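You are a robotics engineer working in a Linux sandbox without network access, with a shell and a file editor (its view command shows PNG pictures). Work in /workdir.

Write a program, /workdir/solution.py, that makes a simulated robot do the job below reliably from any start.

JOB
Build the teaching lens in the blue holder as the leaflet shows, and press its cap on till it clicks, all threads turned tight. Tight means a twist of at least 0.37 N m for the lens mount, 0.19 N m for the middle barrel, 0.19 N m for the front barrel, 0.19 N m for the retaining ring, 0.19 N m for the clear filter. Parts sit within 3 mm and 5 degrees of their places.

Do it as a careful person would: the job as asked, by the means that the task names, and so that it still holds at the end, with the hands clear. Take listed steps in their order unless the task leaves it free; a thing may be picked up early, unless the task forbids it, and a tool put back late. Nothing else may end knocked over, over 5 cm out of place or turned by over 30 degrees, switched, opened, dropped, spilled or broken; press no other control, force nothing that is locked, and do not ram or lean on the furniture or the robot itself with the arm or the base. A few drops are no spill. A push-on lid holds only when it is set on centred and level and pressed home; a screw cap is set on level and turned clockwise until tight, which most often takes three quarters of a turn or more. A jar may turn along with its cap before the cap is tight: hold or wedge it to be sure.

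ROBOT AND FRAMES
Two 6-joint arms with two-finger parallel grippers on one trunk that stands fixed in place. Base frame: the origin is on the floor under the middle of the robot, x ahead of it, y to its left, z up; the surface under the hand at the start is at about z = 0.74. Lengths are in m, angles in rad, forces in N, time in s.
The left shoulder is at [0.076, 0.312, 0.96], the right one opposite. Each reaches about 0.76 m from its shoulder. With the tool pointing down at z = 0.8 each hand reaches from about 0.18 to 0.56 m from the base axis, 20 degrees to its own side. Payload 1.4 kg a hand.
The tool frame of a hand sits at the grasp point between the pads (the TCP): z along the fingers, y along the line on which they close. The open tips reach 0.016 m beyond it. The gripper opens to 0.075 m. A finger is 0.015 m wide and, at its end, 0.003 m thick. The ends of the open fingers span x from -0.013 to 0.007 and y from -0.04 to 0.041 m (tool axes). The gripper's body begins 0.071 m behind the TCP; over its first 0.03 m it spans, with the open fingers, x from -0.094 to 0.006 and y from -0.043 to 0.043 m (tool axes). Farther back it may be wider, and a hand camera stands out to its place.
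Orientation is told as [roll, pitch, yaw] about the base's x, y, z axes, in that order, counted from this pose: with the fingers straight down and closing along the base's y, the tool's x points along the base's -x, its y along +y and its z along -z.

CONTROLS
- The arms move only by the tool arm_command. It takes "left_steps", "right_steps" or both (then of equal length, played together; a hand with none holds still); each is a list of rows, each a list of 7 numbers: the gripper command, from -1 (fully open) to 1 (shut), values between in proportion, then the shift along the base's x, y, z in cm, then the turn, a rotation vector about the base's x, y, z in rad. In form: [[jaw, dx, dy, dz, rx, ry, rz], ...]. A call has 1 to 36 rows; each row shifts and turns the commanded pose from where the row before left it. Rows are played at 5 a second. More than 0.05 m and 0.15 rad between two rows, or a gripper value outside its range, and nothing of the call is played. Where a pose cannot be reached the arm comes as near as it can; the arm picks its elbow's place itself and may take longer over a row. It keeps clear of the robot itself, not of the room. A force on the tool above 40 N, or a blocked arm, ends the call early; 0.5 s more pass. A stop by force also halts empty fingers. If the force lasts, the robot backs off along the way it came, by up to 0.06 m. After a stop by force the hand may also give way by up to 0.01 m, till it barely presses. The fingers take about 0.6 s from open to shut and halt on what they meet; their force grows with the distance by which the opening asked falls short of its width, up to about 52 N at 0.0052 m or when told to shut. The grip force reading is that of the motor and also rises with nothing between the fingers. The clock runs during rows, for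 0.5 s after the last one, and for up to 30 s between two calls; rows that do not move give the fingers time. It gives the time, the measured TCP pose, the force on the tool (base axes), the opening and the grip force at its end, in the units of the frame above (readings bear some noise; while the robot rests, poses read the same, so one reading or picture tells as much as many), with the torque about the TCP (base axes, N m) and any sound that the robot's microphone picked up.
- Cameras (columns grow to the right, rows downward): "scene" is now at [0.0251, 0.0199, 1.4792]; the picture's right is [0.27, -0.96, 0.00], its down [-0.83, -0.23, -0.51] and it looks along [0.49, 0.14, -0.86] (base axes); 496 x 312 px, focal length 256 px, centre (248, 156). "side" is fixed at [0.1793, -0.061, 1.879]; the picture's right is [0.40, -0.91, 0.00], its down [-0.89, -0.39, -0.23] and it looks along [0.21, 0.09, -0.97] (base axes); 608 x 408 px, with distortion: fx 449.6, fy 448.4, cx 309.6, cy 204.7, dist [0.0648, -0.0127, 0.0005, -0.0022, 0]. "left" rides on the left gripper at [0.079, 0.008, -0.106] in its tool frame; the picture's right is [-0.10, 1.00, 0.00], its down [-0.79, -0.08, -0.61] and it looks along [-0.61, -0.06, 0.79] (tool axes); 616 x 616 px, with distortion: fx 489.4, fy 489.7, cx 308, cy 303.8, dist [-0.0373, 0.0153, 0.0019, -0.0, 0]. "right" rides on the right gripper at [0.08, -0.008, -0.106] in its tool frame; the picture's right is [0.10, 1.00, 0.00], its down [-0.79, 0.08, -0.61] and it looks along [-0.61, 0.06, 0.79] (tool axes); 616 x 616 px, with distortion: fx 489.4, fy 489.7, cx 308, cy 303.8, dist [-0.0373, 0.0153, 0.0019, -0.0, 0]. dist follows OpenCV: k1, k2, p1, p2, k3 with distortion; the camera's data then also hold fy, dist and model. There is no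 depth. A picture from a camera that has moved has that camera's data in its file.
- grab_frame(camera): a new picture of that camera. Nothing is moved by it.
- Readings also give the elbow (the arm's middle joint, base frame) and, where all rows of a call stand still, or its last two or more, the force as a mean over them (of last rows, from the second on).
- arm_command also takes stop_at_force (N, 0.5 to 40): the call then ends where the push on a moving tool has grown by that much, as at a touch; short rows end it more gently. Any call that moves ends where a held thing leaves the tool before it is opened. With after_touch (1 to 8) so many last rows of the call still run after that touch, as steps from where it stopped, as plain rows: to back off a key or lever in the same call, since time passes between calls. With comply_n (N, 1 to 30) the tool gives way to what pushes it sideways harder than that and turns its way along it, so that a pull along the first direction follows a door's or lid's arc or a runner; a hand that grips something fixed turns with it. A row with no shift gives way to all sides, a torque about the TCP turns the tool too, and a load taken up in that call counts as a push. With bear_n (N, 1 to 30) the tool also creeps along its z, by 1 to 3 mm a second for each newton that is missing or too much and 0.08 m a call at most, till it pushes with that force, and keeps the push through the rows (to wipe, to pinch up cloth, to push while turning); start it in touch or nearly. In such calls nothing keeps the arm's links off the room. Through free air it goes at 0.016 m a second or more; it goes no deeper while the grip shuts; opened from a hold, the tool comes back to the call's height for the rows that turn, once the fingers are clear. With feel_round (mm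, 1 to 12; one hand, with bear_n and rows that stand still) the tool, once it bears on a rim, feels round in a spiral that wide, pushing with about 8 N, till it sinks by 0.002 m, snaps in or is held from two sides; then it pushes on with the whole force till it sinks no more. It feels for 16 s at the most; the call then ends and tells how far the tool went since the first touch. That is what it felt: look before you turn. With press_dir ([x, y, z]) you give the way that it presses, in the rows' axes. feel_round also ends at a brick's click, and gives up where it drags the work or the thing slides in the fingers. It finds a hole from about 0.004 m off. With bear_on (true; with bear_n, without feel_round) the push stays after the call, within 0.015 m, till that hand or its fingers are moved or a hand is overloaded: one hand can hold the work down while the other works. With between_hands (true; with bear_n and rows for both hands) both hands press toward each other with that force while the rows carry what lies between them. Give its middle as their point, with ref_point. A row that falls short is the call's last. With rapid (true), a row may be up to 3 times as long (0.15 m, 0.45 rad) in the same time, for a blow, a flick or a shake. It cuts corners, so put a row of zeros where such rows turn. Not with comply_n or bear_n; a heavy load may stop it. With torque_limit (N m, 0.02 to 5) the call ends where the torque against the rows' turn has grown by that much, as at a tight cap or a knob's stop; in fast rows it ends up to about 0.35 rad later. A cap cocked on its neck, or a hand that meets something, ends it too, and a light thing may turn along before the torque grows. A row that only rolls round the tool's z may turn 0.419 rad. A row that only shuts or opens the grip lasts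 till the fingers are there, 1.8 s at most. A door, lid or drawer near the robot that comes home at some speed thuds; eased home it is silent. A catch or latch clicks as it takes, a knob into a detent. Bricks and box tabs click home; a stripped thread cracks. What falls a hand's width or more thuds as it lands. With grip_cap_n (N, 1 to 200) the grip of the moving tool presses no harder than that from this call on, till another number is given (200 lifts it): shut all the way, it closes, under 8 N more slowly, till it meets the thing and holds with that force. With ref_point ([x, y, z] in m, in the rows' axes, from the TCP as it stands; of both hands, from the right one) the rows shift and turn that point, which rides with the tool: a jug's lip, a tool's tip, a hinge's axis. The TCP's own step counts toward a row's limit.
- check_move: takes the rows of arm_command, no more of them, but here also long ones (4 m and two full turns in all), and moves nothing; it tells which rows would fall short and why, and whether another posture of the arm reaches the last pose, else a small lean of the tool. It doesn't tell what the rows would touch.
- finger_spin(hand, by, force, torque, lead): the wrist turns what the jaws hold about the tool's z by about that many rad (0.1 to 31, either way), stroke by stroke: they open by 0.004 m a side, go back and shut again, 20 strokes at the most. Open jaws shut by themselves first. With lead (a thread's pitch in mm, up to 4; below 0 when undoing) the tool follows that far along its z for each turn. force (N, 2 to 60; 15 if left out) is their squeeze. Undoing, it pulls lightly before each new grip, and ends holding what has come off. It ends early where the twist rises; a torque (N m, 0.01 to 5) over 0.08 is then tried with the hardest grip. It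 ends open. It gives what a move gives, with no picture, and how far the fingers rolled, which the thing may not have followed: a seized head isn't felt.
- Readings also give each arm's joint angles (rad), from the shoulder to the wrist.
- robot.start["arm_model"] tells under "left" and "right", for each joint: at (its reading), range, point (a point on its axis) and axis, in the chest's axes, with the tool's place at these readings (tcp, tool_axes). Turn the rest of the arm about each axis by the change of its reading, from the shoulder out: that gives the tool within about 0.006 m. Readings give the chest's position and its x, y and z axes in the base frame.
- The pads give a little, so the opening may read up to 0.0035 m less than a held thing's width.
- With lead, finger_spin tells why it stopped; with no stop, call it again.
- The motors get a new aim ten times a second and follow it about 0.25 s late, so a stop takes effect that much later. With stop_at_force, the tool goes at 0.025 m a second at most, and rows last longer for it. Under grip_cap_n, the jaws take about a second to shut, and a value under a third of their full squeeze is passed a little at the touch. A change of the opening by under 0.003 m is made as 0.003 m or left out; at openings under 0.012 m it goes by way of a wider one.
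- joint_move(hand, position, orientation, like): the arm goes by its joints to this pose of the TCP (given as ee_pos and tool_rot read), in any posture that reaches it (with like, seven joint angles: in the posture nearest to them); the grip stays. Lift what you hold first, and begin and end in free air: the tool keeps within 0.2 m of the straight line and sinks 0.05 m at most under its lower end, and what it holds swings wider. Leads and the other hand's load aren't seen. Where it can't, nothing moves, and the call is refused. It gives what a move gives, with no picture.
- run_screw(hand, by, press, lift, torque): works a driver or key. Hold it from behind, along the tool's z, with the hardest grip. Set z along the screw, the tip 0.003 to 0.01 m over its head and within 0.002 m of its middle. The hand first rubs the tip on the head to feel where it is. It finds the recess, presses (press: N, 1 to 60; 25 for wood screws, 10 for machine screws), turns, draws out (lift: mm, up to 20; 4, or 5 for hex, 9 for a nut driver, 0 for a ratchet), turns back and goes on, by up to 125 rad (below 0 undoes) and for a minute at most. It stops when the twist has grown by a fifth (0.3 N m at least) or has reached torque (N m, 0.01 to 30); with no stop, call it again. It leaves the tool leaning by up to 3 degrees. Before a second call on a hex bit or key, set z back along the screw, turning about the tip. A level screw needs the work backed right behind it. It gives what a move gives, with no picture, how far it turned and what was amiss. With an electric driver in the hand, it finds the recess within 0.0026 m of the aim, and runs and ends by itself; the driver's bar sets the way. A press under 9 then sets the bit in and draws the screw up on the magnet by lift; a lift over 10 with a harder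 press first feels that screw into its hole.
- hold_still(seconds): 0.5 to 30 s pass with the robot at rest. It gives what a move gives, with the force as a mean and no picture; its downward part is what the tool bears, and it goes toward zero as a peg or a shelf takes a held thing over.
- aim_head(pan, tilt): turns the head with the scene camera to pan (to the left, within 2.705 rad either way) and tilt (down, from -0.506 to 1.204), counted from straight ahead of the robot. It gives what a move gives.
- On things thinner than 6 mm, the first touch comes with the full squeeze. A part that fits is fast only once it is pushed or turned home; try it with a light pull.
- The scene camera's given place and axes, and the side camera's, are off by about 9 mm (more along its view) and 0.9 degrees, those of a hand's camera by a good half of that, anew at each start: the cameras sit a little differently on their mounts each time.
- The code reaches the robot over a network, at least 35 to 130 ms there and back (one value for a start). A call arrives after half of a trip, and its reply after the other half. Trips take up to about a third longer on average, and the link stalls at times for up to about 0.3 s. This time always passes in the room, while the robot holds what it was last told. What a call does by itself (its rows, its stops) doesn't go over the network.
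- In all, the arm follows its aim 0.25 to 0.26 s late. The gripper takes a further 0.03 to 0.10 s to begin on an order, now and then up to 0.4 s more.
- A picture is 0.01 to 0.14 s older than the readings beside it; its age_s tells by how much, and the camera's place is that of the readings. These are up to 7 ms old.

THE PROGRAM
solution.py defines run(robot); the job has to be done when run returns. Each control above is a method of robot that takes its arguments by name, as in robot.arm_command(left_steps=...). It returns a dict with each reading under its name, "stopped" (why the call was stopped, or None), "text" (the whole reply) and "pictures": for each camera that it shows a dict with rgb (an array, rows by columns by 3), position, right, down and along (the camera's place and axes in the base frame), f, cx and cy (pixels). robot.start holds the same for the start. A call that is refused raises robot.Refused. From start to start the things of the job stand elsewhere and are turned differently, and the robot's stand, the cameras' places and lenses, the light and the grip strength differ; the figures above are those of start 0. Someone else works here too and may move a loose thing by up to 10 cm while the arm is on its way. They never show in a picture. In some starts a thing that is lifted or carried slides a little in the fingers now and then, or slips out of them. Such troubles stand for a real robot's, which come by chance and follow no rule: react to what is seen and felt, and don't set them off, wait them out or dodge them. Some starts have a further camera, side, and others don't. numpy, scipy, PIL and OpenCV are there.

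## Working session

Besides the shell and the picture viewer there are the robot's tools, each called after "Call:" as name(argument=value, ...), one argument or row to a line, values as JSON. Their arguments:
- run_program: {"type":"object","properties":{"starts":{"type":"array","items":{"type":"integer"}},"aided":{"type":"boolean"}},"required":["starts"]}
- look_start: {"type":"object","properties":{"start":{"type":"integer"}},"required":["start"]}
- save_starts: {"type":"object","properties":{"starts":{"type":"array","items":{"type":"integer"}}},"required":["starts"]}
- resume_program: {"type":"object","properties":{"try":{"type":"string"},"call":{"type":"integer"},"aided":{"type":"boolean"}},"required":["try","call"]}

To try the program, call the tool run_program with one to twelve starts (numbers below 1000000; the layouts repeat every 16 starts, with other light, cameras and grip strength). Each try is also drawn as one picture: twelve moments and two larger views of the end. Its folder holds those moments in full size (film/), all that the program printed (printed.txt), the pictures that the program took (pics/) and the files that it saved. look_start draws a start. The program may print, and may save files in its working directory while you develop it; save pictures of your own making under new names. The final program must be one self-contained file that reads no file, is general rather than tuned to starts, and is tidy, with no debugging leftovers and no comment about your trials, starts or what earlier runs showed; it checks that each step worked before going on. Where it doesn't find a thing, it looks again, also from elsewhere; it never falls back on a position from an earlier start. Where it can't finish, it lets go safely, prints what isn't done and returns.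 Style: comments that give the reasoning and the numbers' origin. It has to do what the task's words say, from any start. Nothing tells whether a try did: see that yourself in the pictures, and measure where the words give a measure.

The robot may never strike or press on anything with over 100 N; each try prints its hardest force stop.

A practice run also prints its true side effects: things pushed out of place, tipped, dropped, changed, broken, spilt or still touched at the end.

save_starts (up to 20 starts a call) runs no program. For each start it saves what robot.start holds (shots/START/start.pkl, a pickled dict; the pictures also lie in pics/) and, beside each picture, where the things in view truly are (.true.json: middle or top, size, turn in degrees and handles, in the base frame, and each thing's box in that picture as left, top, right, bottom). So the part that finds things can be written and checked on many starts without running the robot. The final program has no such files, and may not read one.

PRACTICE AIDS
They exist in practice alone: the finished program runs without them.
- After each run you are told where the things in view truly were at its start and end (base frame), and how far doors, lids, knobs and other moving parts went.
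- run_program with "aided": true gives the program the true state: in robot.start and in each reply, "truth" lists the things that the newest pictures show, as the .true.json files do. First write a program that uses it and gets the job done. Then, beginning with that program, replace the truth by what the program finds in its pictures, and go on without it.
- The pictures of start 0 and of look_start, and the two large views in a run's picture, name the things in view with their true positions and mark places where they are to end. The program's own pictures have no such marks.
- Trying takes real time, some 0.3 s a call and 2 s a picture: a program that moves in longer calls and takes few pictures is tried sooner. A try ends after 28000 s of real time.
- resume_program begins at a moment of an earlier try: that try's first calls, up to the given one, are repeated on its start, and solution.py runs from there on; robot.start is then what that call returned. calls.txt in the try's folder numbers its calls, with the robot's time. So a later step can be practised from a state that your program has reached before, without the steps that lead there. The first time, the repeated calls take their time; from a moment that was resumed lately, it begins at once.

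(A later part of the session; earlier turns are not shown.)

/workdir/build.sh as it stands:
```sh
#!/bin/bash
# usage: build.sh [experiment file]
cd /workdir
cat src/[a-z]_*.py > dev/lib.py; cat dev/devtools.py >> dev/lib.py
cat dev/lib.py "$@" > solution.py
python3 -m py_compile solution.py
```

```bash
cd /workdir; cat src/i_handler.py src/j_job.py
```

```text
# ----------------------------------------------------------------------------------------------
# Finding, taking up and setting down the parts
# ----------------------------------------------------------------------------------------------

# Places to look at, each for the arm on its side. From 0.34 m a picture covers about 0.4 by 0.3 m.
STATIONS = [("left" if y > -0.1 else "right", np.array([x, y, TABLE]))
            for i, y in enumerate((0.2, 0.4, 0.6, 0.02, -0.18, -0.4)) for x in (0.32, 0.47, 0.62)[::(-1) ** (i + 1)]]
# Swing, tilt and distance of views of the holder that differ enough to tell the joints' errors apart.
CALIBRATION_VIEWS = [(0, -0.1, 0.33), (0.6, 0.1, 0.28), (-0.6, -0.1, 0.28), (-0.5, 0.4, 0.26), (0.1, 0.3, 0.22)]


class Handler(Planner):
    def blue_places(self):
        """Places of the blue patches in the work area as the head camera sees it, largest first."""
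        for pan in (0.2, -0.4, 0.7):
            self.call("aim_head", pan=pan, tilt=1.0)
            view = View(self.call("grab_frame", camera="scene")["pictures"]["scene"])
            red, green, blue = np.moveaxis(view.rgb.astype(int), 2, 0)
            _, _, stats, centres = cv2.connectedComponentsWithStats(((blue - red > 35) & (blue - green > 15)).astype(np.uint8))
            eye, axes = view.given
            for i in np.argsort(-stats[1:, cv2.CC_STAT_AREA])[:3] + 1:
                ray = axes @ view.rays(centres[i])[0]
                place = eye + ray * (TABLE + 0.015 - eye[2]) / ray[2]
                if in_work_area(place):
                    yield np.r_[place[:2], TABLE]

    def calibrate(self, hand):
        """Learns an arm's errors from views of the holder, which can't be mistaken for anything
        else. Returns how many of them showed it."""
        rig, count = self.rig, 0
        for swing, tilt, distance in CALIBRATION_VIEWS:
            if self.go_to_see(hand, rig.place(HOLDER), swing, tilt, distance):
                view = self.picture(hand)
                if not count:
                    rig.reset(rig.first[hand.side] + rig.MOUNT, *measure_mount(hand.side, [view]))
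                seen = self.look(hand, view, only=[HOLDER])
                if seen:
                    count += 1
                    self.look(hand, view, seen)
        return count

    def survey(self):
        """Finds the holder and all parts, and calibrates both arms on the way."""
        for side, hand in self.hands.items():
            hand.move(line(*hand.pose(), *PARK[side], 0.04, 0.12))
        for place in self.blue_places():
            self.rig.put(HOLDER, place, 0.015)
            if self.calibrate(self.hands["left"]) >= 3:
                break
            self.rig.__init__()
        else:
            raise Trouble("the holder was not found")
        for side, hand in self.hands.items():
            if side == "right":
                self.calibrate(hand)
            for target in [target for owner, target in STATIONS if owner == side]:
                if self.go_to_see(hand, target):
                    self.scan(hand)
        for part in KIT:
            if self.loose.get(part, 0.0) < 0.5:
                self.search(part)

    def search(self, part):
        """Looks for a part where it was last seen, then everywhere, then from other sides."""
        last, known = self.rig.place(part), in_work_area(self.rig.place(part))
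        say('search', part.name, last, self.loose.get(part))  # DEV
        self.loose.pop(part, None)
        places = [(min(SIDES, key=lambda side: norm(last - shoulder(side))), last)] * known
        places += sorted(STATIONS, key=lambda station: norm(station[1] - last))
        for swing, distance in ((0, 0.3), (0.6, 0.27), (-0.6, 0.27)):
            for side, target in places:
                if self.go_to_see(self.hands[side], target, swing, distance=distance):
                    self.scan(self.hands[side])
                if self.loose.get(part, 0.0) > (0.42 if swing else 0.5):
                    return
        if part not in self.loose:
            raise Trouble(f"the {part.name} was not found")

    def pick(self, hand, part, yaw, tilt):
        """Takes the part up. False if things turn out not to stand as the grip was planned for."""
        rig, planned = self.rig, self.rig.place(part)
        hand.jaw = jaw_command(jaw_gap(part))
        for distance in np.arange(0.16, 0.34, 0.01):
            p, R = self.viewpoint(hand, planned + UP * part.shape.height / 2, yaw, tilt, distance)
            if hand.reaches(p, R) and self.travel_gap(hand, p, R) > 0.016:
                break
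        else:
            p, R = grip_pose(part, planned, yaw, tilt)
            p = p + UP * clear_height(hand.side, p, R)
        self.travel(hand, p, R)
        if part not in self.scan(hand):
            self.search(part)
            return False
        if (norm(rig.place(part) - planned) > 0.006
                or self.grip_gap(hand, part, rig.place(part), yaw, tilt, self.posts([part])) < 0.0015):
            return False
        p, R = grip_pose(part, rig.place(part), yaw, tilt)
        above = p + UP * clear_height(hand.side, p, R)
        self.travel(hand, above, R)
        hand.go(p + UP * 0.004, R)
        if part not in self.look(hand):
            hand.go(above, R)
            return False
        hand.settle(*grip_pose(part, rig.place(part), yaw, tilt), within=0.0007)
        hand.grip(part, rig.place(part))
        del self.loose[part]
        p, R = hand.pose()
        hand.go(np.r_[p[:2], above[2]], R, step=0.02)
        self.measure_load(hand, self.picture(hand))
        return True

    def lower(self, hand, base, yaw, entry):
        """Lowers the held part along the vertical through base till it rests; returns the height of
        its foot. Above the height entry, where it is still free, its drift is steered against. A
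        push of a few newtons tells resting on something from the joints' sticking."""
        least, stalls = 1.0, 0
        for step in range(50):
            miss = hand.held()[0] - base
            say('    foot', (miss * 1e3).round(1))  # DEV
            stalls = stalls + 1 if miss[2] > least - 0.0007 else 0
            if stalls == 4:
                break
            least = min(least, miss[2])
            if step and not stalls and miss[2] > entry - 0.002:
                hand.bias[:2] -= 0.6 * miss[:2]
            hand.bias[2] = 0
            pose = hand.pose_to_hold(base + UP * (miss[2] - (0.002 if stalls else 0.004)), yaw)
            hand.move([pose] * 2, push=stalls and 1 + 0.7 * stalls)
        return miss[2]

    def set_down(self, hand, spot, yaw):
        part = hand.load
        p, R = hand.pose_to_hold(spot, yaw)
        rise = clear_height(hand.side, p, R)
        self.travel(hand, p + UP * rise, R)
        view = self.picture(hand)
        self.measure_load(hand, view)
        self.look(hand, view)
        hand.go(*hand.pose_to_hold(spot + UP * 0.012, yaw))
        if self.lower(hand, spot, yaw, 0.0) > 0.005:
            raise Trouble(f"something is in the way of the {part.name}")
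        self.rig.put(part, hand.held()[0], 0.002)
        self.loose[part] = 0.5
        hand.let_go()
        p, R = hand.pose()
        hand.go(p + UP * rise, R, step=0.02)

    def relay(self, part):
        """Moves a part to a free spot that is handy for the left arm. False if there is no way to."""
        for _, yaw, tilt, side in self.relay_grips(part, self.posts([part])):
            hand = self.hands[side]
            if self.free_spot(hand, part, tilt):
                say('relay', part.name, side, '%.2f %.2f' % (yaw, tilt))  # DEV
                if self.pick(hand, part, yaw, tilt):
                    self.put_aside(hand)
                return True
        return False

    def put_aside(self, hand):
        R = hand.pose_to_hold(np.zeros(3), 0.0)[1]
        spot = self.free_spot(hand, hand.load, math.acos(-R[2, 2]))
        if spot is None:
            raise Trouble(f"no room to set the {hand.load.name} down")
        self.set_down(hand, *spot)

    def make_room(self):
        """Moves away, while that can still be done, the parts that the growing lens would shut in."""
        for part in KIT[len(self.built) + 1:]:
            for _ in range(3):
                if part not in self.loose or norm(self.rig.place(part) - self.rig.place(HOLDER)) > 0.3:
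                    break
                posts = self.posts(KIT[:KIT.index(part) + 1], lens_height(part))
                if any(self.best_grip(hand, part, self.rig.place(part), RELAY_TILTS, posts, 0.006)
                       for hand in self.hands.values()) or not self.relay(part):
                    break

    def fetch(self, part):
        """Gets the part into the left hand: as it stands, else by way of a free spot, else after
        moving a neighbour that is in the way."""
        left = self.hands["left"]
        for _ in range(10):
            if part not in self.loose:
                self.search(part)
            foot = self.rig.place(part)
            grip = self.best_grip(left, part, foot, self.building_tilts(part), self.posts([part]))
            say('fetch', part.name, foot, grip and np.round(grip, 2))  # DEV
            if grip:
                if self.pick(left, part, *grip[1:]):
                    return
            elif not self.relay(part):
                near = sorted(set(self.loose) - {part}, key=lambda other: norm(self.rig.place(other) - foot))
                if not any(self.relay_grips(part, self.posts([part, other])) and self.relay(other) for other in near[:3]):
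                    break
        raise Trouble(f"the {part.name} could not be taken")


# ----------------------------------------------------------------------------------------------
# Building the lens
# ----------------------------------------------------------------------------------------------

class Job(Handler):
    def look_at_work(self, hand):
        """One picture shows both the held part and the lens, so their offset is free of the arm's errors."""
        view = self.picture(hand)
        self.measure_load(hand, view)
        self.look(hand, view)
        say('    held', ((hand.held()[0] - self.rig.place(HOLDER)) * 1e3).round(1)); truly(self, hand.load.name)  # DEV

    def insert(self, hand):
        """Brings the held part down onto its seat, or onto the start of its thread."""
        part, rig = hand.load, self.rig
        yaw = bearing(hand.side, rig.place(HOLDER)) + (0.6 if part.fit == "thread" else 0)
        above = max(self.stack.height, FLOOR - TABLE) + 0.014
        self.travel(hand, *hand.pose_to_hold(rig.place(HOLDER) + UP * above, yaw))
        self.look_at_work(hand)
        for _ in range(4):
            for _ in range(3):
                p, R = hand.pose_to_hold(rig.place(HOLDER) + UP * (self.stack.height + 0.007), yaw)
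                hand.go(p, R)
                hand.settle(p, R, hand.grasp[0], tries=2)
                self.look_at_work(hand)
                if norm((hand.held()[0] - rig.place(HOLDER))[:2]) < 0.0015:
                    break
            checkpoint(self, 'hover ' + part.name)  # DEV
            base = rig.place(HOLDER)
            for radius in (0.002, 0.004, 0.006, None):
                z = self.lower(hand, base, yaw, part.entry)
                if z < part.rest + 0.0025:
                    return
                if radius:  # It stands on a rim: rub it round in a small circle till it finds the bore.
                    circle = [base + UP * (z - 0.002) + heading(a) * radius for a in np.linspace(0, 2 * math.pi, 10)]
                    hand.move([hand.pose_to_hold(foot, yaw) for foot in circle], push=2.0)
            self.look_at_work(hand)
            hand.bias = np.zeros(6)
        raise Trouble(f"the {part.name} does not go in")

    def swung(self, p, R, angle, step):
        """Poses that turn a pose about the lens's axis."""
        base, n = self.rig.place(HOLDER), max(1, math.ceil(abs(angle) / step))
        turns = [turn(angle * k / n) for k in range(1, n + 1)]
        return [(base + T @ (p - base), T @ R) for T in turns]

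    def swing_range(self, hand, part, tilt):
        """The yaws between which the hand can turn a part on the lens."""
        base = self.rig.place(HOLDER)
        ends = []
        for step in (-0.1, 0.1):
            yaw = bearing(hand.side, base)
            for _ in range(12):
                if not hand.reaches(*grip_pose(part, base + UP * (part.rest + 0.003), yaw + step, tilt), 0.6):
                    break
                yaw += step
            ends.append(yaw)
        return ends

    def regrip(self, hand, part, z, yaw, tilt):
        """Lets go, swings the open fingers round to this yaw and grips again, with the part's foot at z."""
        hand.let_go()
        foot, now = self.rig.place(HOLDER) + UP * z, yaw_of(hand.pose()[1])
        p, R = grip_pose(part, foot + UP * 0.002, now, tilt)
        hand.move([(p, R)] + self.swung(p, R, yaw - now, 0.14))
        hand.settle(*grip_pose(part, foot, yaw, tilt), within=0.0008)
        hand.grip(part, foot)

    def screw(self, hand, part):
        """Turns the part in, stroke by stroke, and tightens it."""
        tilt = self.building_tilts(part)[0]
        low, high = self.swing_range(hand, part, tilt)
        turned = 0.0
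        while turned < part.turns * 2 * math.pi + 5:
            p, R = hand.pose()
            hand.bias[2:] = 0
            # A firmer push on the first stroke makes the thread catch.
            stopped = hand.play(self.swung(p, R, low - yaw_of(R), 0.1), push=1.0 if turned else 3.0, torque_limit=0.4)
            turned += yaw_of(R) - yaw_of(hand.pose()[1])
            z = part.seat + (part.rest - part.seat) * max(0.0, 1 - turned / (part.turns * 2 * math.pi))
            say('    turned %.2f' % turned, ((hand.held()[0] - self.rig.place(HOLDER)) * 1e3).round(1))  # DEV
            if stopped or hand.read("ft_torque")[2] > 0.25:
                self.regrip(hand, part, z, (low + high) / 2 + 0.3, tilt)
                if self.tighten(hand, part):
                    return
                turned += 0.6
            self.regrip(hand, part, z, high, tilt)
        raise Trouble(f"the thread of the {part.name} does not catch")

    def tighten(self, hand, part):
        """Twists in small steps up to 0.2 N m more than is asked (the reading is good to 0.05 N m,
        and the fingers slip only at over 1 N m). False if the part just turns on."""
        for pose in self.swung(*hand.pose(), -0.6, 0.03):
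            hand.move([pose] * 3, push=1.0)
            if hand.read("ft_torque")[2] > max(part.torque + 0.2, 0.5):
                return True
        return False

    def press(self, hand):
        """Presses the cap harder and harder till it clicks; push fits take 30 N at the most."""
        p, R = hand.pose()
        for force in np.arange(5.0, 36.0, 3.0):
            if "click" in self.heard:
                return
            hand.move([(p, R)] * 3, push=force)
            say('    press', force, ((hand.held()[0] - self.rig.place(HOLDER)) * 1e3).round(1))  # DEV
        if "click" not in self.heard:
            raise Trouble("the cap does not click")

    def withdraw(self, hand, part):
        """Lifts the open hand off the lens and returns the part's height and lean as seen from there."""
        p, R = hand.pose()
        top = TABLE + max(self.stack.height, part.rest + part.shape.height)
        hand.bias = np.zeros(6)
        hand.go(np.r_[p[:2], max(top + 0.035, 0.82)], R, step=0.015)
        view = self.picture(hand)
        self.look(hand, view)
        truly(self, part.name)  # DEV
        return self.height_on_lens(hand, view, part)

    def add(self, part):
        hand = self.hands["left"]
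        self.make_room()
        self.fetch(part)
        self.heard = ""
        self.insert(hand)
        if part.fit == "thread":
            self.screw(hand, part)
        elif part.fit == "snap":
            self.press(hand)
        hand.let_go()
        found = self.withdraw(hand, part)
        if found is None or abs(found[0] - part.seat) > 0.0025 or found[1] > 0.07:
            say('NOT SEATED', part.name, found)  # DEV
            pass
        self.built.append(part)
        self.stack = self.stack.carrying(part.shape, part.seat)
        checkpoint(self, 'built ' + part.name)  # DEV

    def build(self):
        if not self.loose:
            self.survey()
            checkpoint(self, 'surveyed')  # DEV
        for part in KIT[len(self.built):]:
            self.add(part)
        self.travel(self.hands["left"], *PARK["left"])
```

```bash
cd /workdir; cat dev/devtools.py dev/main.py dev/res.py dev/off.py dev/t40.py dev/pics.py show.sh
```

```text
# ---- development only
import pickle, traceback, time
np.set_printoptions(precision=4, suppress=True, linewidth=200)


def say(*a):
    with open('say.txt', 'a') as f:
        print(*a, file=f)


class Recorder:
    def __init__(s, robot, n=0):
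        s.r = robot; s.start = robot.start; s.Refused = robot.Refused; s.n = n; s.log = []; s.truth = {}; s.job = None
        s.std = set(robot.start) | {h + x for h in SIDES for x in ('_mean force', " joints allow a turn about the tool's z of")} | {'truth'}
        s.note(robot.start)

    def note(s, r):
        for t in r.get('truth') or []:
            s.truth[t['name']] = t

    def __getattr__(s, name):
        def f(**k):
            r = getattr(s.r, name)(**k); s.n += 1; s.note(r)
            e = dict(n=s.n, name=name, k=k, r={a: b for a, b in r.items() if a not in ('pictures', 'text')})
            if name == 'grab_frame':
                e['state'] = freeze(s.job); say('#%d picture' % s.n, k['camera'])
            elif name == 'arm_command':
                h = 'left' if 'left_steps' in k else 'right'; e['cmd0'] = s.job.hands[h].command
                p, R = s.job.rig.tool(h, np.array(r[h + '_joint angles'])[[0, 1, 3, 4, 5, 6]])
                say('#%d t=%.0f %s rows %d' % (s.n, r['clock'], h[0], len(k[h + '_steps'])), 'p', p, 'yaw %.2f' % yaw_of(R), 'F', r.get(h + '_mean force') or r[h + '_force'], 'T', r[h + '_ft_torque'],
                    'op', r[h + '_opening'], r[h + '_finger_force'], {a: b for a, b in k.items() if 'steps' not in a} or '', r['stopped'] or '', {a: b for a, b in r.items() if a not in s.std} or '')
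            s.log.append(e)
            return r
        return f

    def save(s):
        pickle.dump(s.log, open('log.pkl', 'wb'))


def freeze(job):
    ix = lambda p: None if p is None else THINGS.index(p)
    d = {k: v for k, v in job.__dict__.items() if k not in ('robot', 'hands', 'rig', 'stack', 'last')}
    import io
    class P(pickle.Pickler):
        def persistent_id(s, o): return ('part', THINGS.index(o)) if isinstance(o, Part) else None
    b = io.BytesIO()
    P(b).dump(dict(job=d, rig=job.rig.__dict__, stack=job.stack.__dict__, last={a: v for a, v in job.last.items() if a not in ('pictures', 'text')},
                   hands={h: {k: v for k, v in x.__dict__.items() if k not in ('job', 'rig')} for h, x in job.hands.items()}))
    return b.getvalue()


def thaw(job, data):
    import io
    class U(pickle.Unpickler):
        def persistent_load(s, i): return THINGS[i[1]]
    d = U(io.BytesIO(data)).load()
    job.__dict__.update(d['job']); job.rig.__dict__.update(d['rig'])
    for h in SIDES: job.hands[h].__dict__.update(d['hands'][h])
    job.stack = HOLDER.shape
    for p in job.built: job.stack = job.stack.carrying(p.shape, p.seat)
    return d


def checkpoint(job, tag):
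    rec = job.robot
    pickle.dump((freeze(job), rec.truth), open('state_%d.pkl' % rec.n, 'wb')); say('== CHECKPOINT', rec.n, tag)


def truly(job, *names):
    for n in names:
        t = job.robot.truth.get(n)
        if t: say('  TRUTH', n, t['centre'], 'foot', t['foot_top_z'], 'yaw', t['yaw'], 'tilt', t['tilt'])


def harness(robot, body, resume=None):
    rec = Recorder(robot, resume[1] if resume else 0); job = Job(rec); rec.job = job
    if resume:
        data, truth = pickle.load(open('/workdir/runs/%s/state_%d.pkl' % resume, 'rb')); thaw(job, data); rec.truth = truth
        if 'clock' not in robot.start:
            job.last = thaw(job, data)['last']; rec.std |= set(job.last)
    try:
        body(job)
    except Exception:
        say(traceback.format_exc()); print(traceback.format_exc()[-600:])
    finally:
        rec.save()


def run(robot):
    harness(robot, Job.build, RESUME)
RESUME = None
import sys,pickle,os,json,glob,time
import lib
from lib import *
from pics import picmap
lib.say=lambda *a:None
def load_pic(run,f):
    d=json.load(open(f'/workdir/runs/{run}/pics/{f[:-4]}.json'));d['rgb']=cv2.imread(f'/workdir/runs/{run}/pics/{f}')[...,::-1].copy();return d
class Fake:
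    Refused=Exception
    def __init__(s,start): s.start=start
def open_run(run):
    log=pickle.load(open(f'/workdir/runs/{run}/log.pkl','rb'));m=picmap(run)
    truth={}
    for e in log:
        for t in e['r'].get('truth') or []: truth.setdefault(t['name'],t)
    start=next(e['r'] for e in log if 'clock' in e['r'])
    return log,m,truth,start
def at(run,log,m,start,n):
    """job and view at picture call n"""
    e=next(e for e in log if e['n']==n);job=Job(Fake(start));thaw(job,e['state']);job.last=thaw(job,e['state'])['last']
    pic=load_pic(run,m[n]);side=e['k']['camera']
    job.robot.grab_frame=lambda camera:{'pictures':{camera:pic}}
    hand=job.hands[side];return job,hand,job.picture(hand)
SURVEYS=sorted(os.path.basename(r) for r in glob.glob('/workdir/runs/02[01]_*'))
# replays the recorded surveys through look/scan
from off import *
def work(run):
    log,m,truth,start=open_run(run);job=Job(Fake(start));rig=job.rig;txt=[];tones=[]
    lib.say=lambda *a:txt.append(' '.join(map(str,a)))
    pics=[(i,e) for i,e in enumerate(log) if e['name']=='grab_frame' and e['k']['camera']!='scene']
    j0,_,_=at(run,log,m,start,pics[0][1]['n']);rig.put(HOLDER,j0.rig.place(HOLDER),0.015)
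    t0=time.time()
    for side in ('left','right'):
        mine=[(i,e) for i,e in pics if e['k']['camera']==side];hand=job.hands[side];count=0
        for k,(i,e) in enumerate(mine):
            pic=load_pic(run,m[e['n']]);job.last=log[i-1]['r'];job.robot.grab_frame=lambda camera:{'pictures':{camera:pic}}
            view=job.picture(hand);txt.append('#%d %s'%(e['n'],side))
            if k<len(mine)-(12 if side=='left' else 9):
                if not count: rig.reset(rig.first[side]+rig.MOUNT,*measure_mount(side,[view]))
                seen=job.look(hand,view,only=[HOLDER])
                if seen: count+=1;job.look(hand,view,seen)
            else:
                for p,f in job.scan(hand,view).items():
                    if p is not HOLDER and f.share>0.9:
                        job.block_hand(hand,view);tones.append((p.name,tone(p.shape,view,f.foot,f.axis)))
    err={p.name:(round(norm(rig.place(p)[:2]-truth[p.name]['centre'][:2])*1e3),round(job.loose.get(p,-1),2)) for p in KIT}
    A=np.array([rig.place(p)[:2] for p in KIT if err[p.name][0]<40]);B=np.array([truth[p.name]['centre'][:2] for p in KIT if err[p.name][0]<40]);A-=A.mean(0);B-=B.mean(0);u,_,v=np.linalg.svd(A.T@B);res=np.linalg.norm(A@u@v-B,axis=1).max()
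    return run,err,txt,tones,res,time.time()-t0
if __name__=='__main__':
    from multiprocessing import Pool
    cv2.setNumThreads(1)
    R=Pool(2).map(work,SURVEYS[::int(sys.argv[1])]);pickle.dump(R,open('t40.pkl','wb'))
    for run,err,txt,tones,res,t in R: print(run,'%.0fs rigid res %.1f'%(t,res*1e3),'max',max(v[0] for v in err.values()),{k:v for k,v in err.items() if v[0]>30 or v[1]<0.55},'NEW',sum('NEW' in l for l in txt),'MISS',sum('MISS' in l for l in txt))
    for p in KIT:
        a=np.array([t for r in R for n,t in r[3] if n==p.name]);print('%-16s'%p.name,np.median(a,0).round(2),a.min(0).round(2),a.max(0).round(2))
import sys,pickle,os,cv2,numpy as np,re
from mont import *
def picmap(run):
    """call number -> picture file"""
    log=pickle.load(open(f'/workdir/runs/{run}/log.pkl','rb'))
    calls=[e['n'] for e in log if e['name']=='grab_frame']
    files=sorted((f for f in os.listdir(f'/workdir/runs/{run}/pics') if f.endswith('.png') and not f.startswith('000')),key=lambda f:int(f.split('_')[0]))
    return dict(zip(calls[::-1],files[::-1]))
if __name__=='__main__':
    run=sys.argv[1];m=picmap(run);ims=[]
    box=os.environ.get('BOX');g=float(os.environ.get('G',0.7))
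    for n in sys.argv[2:]:
        im=cv2.imread(f'/workdir/runs/{run}/pics/{m[int(n)]}');im=(255*(im/255.)**g).astype(np.uint8)
        if box: x0,y0,x1,y1=map(int,box.split(','));im=im[y0:y1,x0:x1]
        s=int(os.environ.get('S',500));im=cv2.resize(im,(s,int(s*im.shape[0]/im.shape[1])),interpolation=cv2.INTER_CUBIC)
        ims.append(label(im,n+' '+m[int(n)]))
    montage(ims,min(len(ims),int(os.environ.get('C',3))),'/workdir/v/a.png')
#!/bin/bash
# show.sh [run]
d=${1:-$(ls /workdir/runs | tail -1)}
sed 's/ picture left//; s/ picture right/r/' /workdir/runs/$d/say.txt | grep -v "^  seen [a-gi-z]" | awk '/^(#|==|[A-Za-z])/{printf "\n%s",$0;next}{printf " |%s",$0}' | sed 's/  */ /g' | sed 's/ T \[[^]]* \(-\?[0-9.]*\)\]/ Tz \1/; s/t=[0-9]* //; s/{.stops so far.: [0-9]*}//; s/ rows / /' | cut -c1-${W:-330}
```

```bash
cd /workdir; ./build.sh dev/res.py dev/main.py; cd dev; python3 -c "
import pickle
R=pickle.load(open('t40.pkl','rb'))
for run,err,txt,tones,res,t in R:
    if run.endswith('107'):
        print(run,err)
        print('\n'.join(txt)[-5000:])
"
```

```text
021_start107 {'lens mount': (14, 0.75), 'small lens cell': (31, 0.76), 'aperture ring': (18, 0.86), 'middle barrel': (16, 0.79), 'iris unit': (3, 0.83), 'flat lens cell': (22, 0.0), 'focus ring': (2, 0.76), 'front barrel': (24, 0.0), 'large lens cell': (3, 0.78), 'retaining ring': (19, 0.0), 'clear filter': (20, 0.52), 'front cap': (18, 0.0)}
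#36 left
  seen holder ('score 0.53 share 1.00', [-5.6, -0.2, 3.9])
#38 left
  seen holder ('score 0.53 share 1.00', [-1.8, -1.8, -0.5])
#40 left
  seen holder ('score 0.53 share 1.00', [0.8, 0.1, -1.2])
#42 left
  seen holder ('score 0.56 share 1.00', [-0.3, 0.1, -1.5])
#44 left
  seen holder ('score 0.56 share 1.00', [-0.9, 0.1, -0.9])
#46 left
  NEW middle barrel 0.63 [ 0.384 -0.07   0.742] was None 
  NEW aperture ring 0.81 [0.441 0.097 0.739] was None 
#48 left
  NEW retaining ring 0.56 [ 0.566 -0.081  0.738] was None 
  NEW small lens cell 0.72 [0.553 0.076 0.738] was None 
  seen holder ('score 0.63 share 0.77', [-0.1, -0.7, 0.9])
#50 left
  NEW front barrel 0.65 [0.63  0.046 0.741] was None 
  NEW front cap 0.65 [ 0.67  -0.158  0.739] was None 
#52 left
  NEW large lens cell 0.78 [0.592 0.234 0.74 ] was None 
  NEW flat lens cell 0.45 [0.769 0.194 0.74 ] was None 
  seen holder ('score 0.52 share 0.59', [0.2, 0.3, -0.2])
#54 left
  NEW iris unit 0.79 [0.558 0.333 0.739] was None 
  NEW clear filter 0.63 [0.418 0.188 0.747] was None 
  seen holder ('score 0.57 share 1.00', [-0.4, -0.5, 1.9])
#56 left
  NEW lens mount 0.65 [0.338 0.089 0.74 ] was None 
  MISS clear filter ('score 0.41 share 1.00', [-3.8, -3.9, 0.8])
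  seen holder ('score 0.57 share 1.00', [0.2, -0.1, -0.2])
#58 left
#60 left
#62 left
#64 left
#66 left
#68 left
  NEW focus ring 0.76 [0.331 0.623 0.742] was None 
#7 right
  seen holder ('score 0.61 share 1.00', [15.4, 52.5, 16.7])
#9 right
  MISS holder ('score 0.17 share 1.00', [-1.5, 4.5, 7.3])
#11 right
  MISS holder ('score 0.16 share 1.00', [0.1, -5.1, 0.1])
#13 right
  MISS holder ('score 0.15 share 1.00', [-3.5, -4.8, -2.1])
#15 right
  MISS holder ('score 0.20 share 1.00', [0.6, -5.4, -1.6])
#17 right
  NEW middle barrel 0.69 [ 0.367 -0.083  0.734] was 0.653466367393474 
  NEW lens mount 0.71 [0.323 0.074 0.732] was 0.6478117790366855 
  NEW aperture ring 0.85 [0.424 0.084 0.724] was 0.8288398845460979 
  MISS clear filter ('score 0.35 share 1.00', [7.5, -8.7, 3.6])
#19 right
  NEW front barrel 0.71 [0.619 0.035 0.727] was 0.6964264455908249 
  NEW small lens cell 0.69 [0.541 0.067 0.728] was 0.7796265688635812 
  NEW retaining ring 0.62 [ 0.554 -0.09   0.73 ] was 0.6114607195525817 
  NEW clear filter 0.52 [0.407 0.165 0.742] was 0.0 
  MISS holder ('score 0.23 share 0.65', [3.4, -7.4, -1.9])
#21 right
  NEW front barrel 0.69 [0.614 0.03  0.726] was 0.7133637232373624 
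  NEW small lens cell 0.76 [0.535 0.062 0.729] was 0.6874538955595357 
  MISS retaining ring ('score 0.38 share 0.60', [-3.8, -7.9, 4.1])
  MISS front barrel ('score 0.69 share 1.00', [0.4, -9.5, 8.0])
  MISS front cap ('score 0.13 share 0.75', [3.1, -2.1, 1.0])
  MISS holder ('score 0.23 share 0.73', [-0.0, -1.4, -11.1])
#23 right
  NEW flat lens cell 0.58 [ 0.563 -0.209  0.726] was 0.44749671626276183 
  NEW front cap 0.71 [ 0.687 -0.164  0.761] was 0.6504374175257808 
  MISS retaining ring ('score 0.12 share 1.00', [-4.5, -2.7, 1.6])
  MISS front cap ('score 0.73 share 1.00', [-0.7, 20.1, -16.7])
#25 right
  MISS middle barrel ('score 0.22 share 1.00', [5.1, -6.1, -2.8])
  MISS flat lens cell ('score 0.13 share 1.00', [-0.5, 8.4, -1.5])
  MISS retaining ring ('score 0.16 share 0.58', [-1.5, 8.4, -0.8])
#27 right
#29 right
#31 right
#33 right
```

Call:
run_program(
  starts=[0],
  aided=true,
)

```text
start 0: the program ran to its end; ended at 537 s after 346 calls; force stops 0; side effects: none; picture: runs/023_start0/film.png
truly, at the start (base frame, m): small lens cell middle [0.593, 0.159, 0.752], turned -177.0 degrees; aperture ring middle [0.406, 0.411, 0.749], turned 56.0 degrees; iris unit middle [0.396, 0.232, 0.749], turned 161.0 degrees; flat lens cell middle [0.372, -0.147, 0.747], turned 145.0 degrees; focus ring middle [0.472, 0.61, 0.752], turned 13.0 degrees; large lens cell middle [0.34, 0.553, 0.75], turned -80.0 degrees; lens mount middle [0.545, 0.27, 0.757], turned -127.0 degrees; middle barrel middle [0.403, 0.022, 0.76], turned -147.0 degrees; front barrel middle [0.548, -0.007, 0.762], turned -44.0 degrees; retaining ring middle [0.651, -0.258, 0.751], turned 144.0 degrees; clear filter middle [0.439, 0.149, 0.745], turned -97.0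 degrees; front cap middle [0.604, 0.097, 0.746], turned -175.0 degrees
truly, at the end (base frame, m): small lens cell middle [0.52, 0.14, 0.79], turned 179.0 degrees; aperture ring middle [0.52, 0.14, 0.777], turned 18.0 degrees; iris unit middle [0.52, 0.14, 0.825], turned 153.0 degrees; flat lens cell middle [0.52, 0.14, 0.839], turned -179.0 degrees; focus ring middle [0.472, 0.61, 0.752], turned 13.0 degrees; large lens cell middle [0.34, 0.553, 0.75], turned -80.0 degrees; lens mount middle [0.52, 0.14, 0.775], turned -169.0 degrees; middle barrel middle [0.52, 0.14, 0.806], turned -92.0 degrees; front barrel middle [0.548, -0.007, 0.762], turned -44.0 degrees; retaining ring middle [0.651, -0.258, 0.751], turned 144.0 degrees; clear filter middle [0.439, 0.149, 0.745], turned -97.0 degrees; front cap middle [0.62, 0.009, 0.746], turned -174.0 degrees; leaflet middle [0.791, 0.086, 0.873], turned -88.0 degrees
Traceback (most recent call last):
  File "solution.py", line 1671, in harness
    body(job)
    ~~~~^^^^^
  File "solution.py", line 1584, in build
    self.add(part)
    ~~~~~~~~^^^^^^
  File "solution.py", line 1563, in add
    self.fetch(part)
    ~~~~~~~~~~^^^^^^
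  File "solution.py", line 1437, in fetch
    raise Trouble(f"the {part.name} could not be taken")
<run_path>.Trouble: the focus ring could not be taken
```

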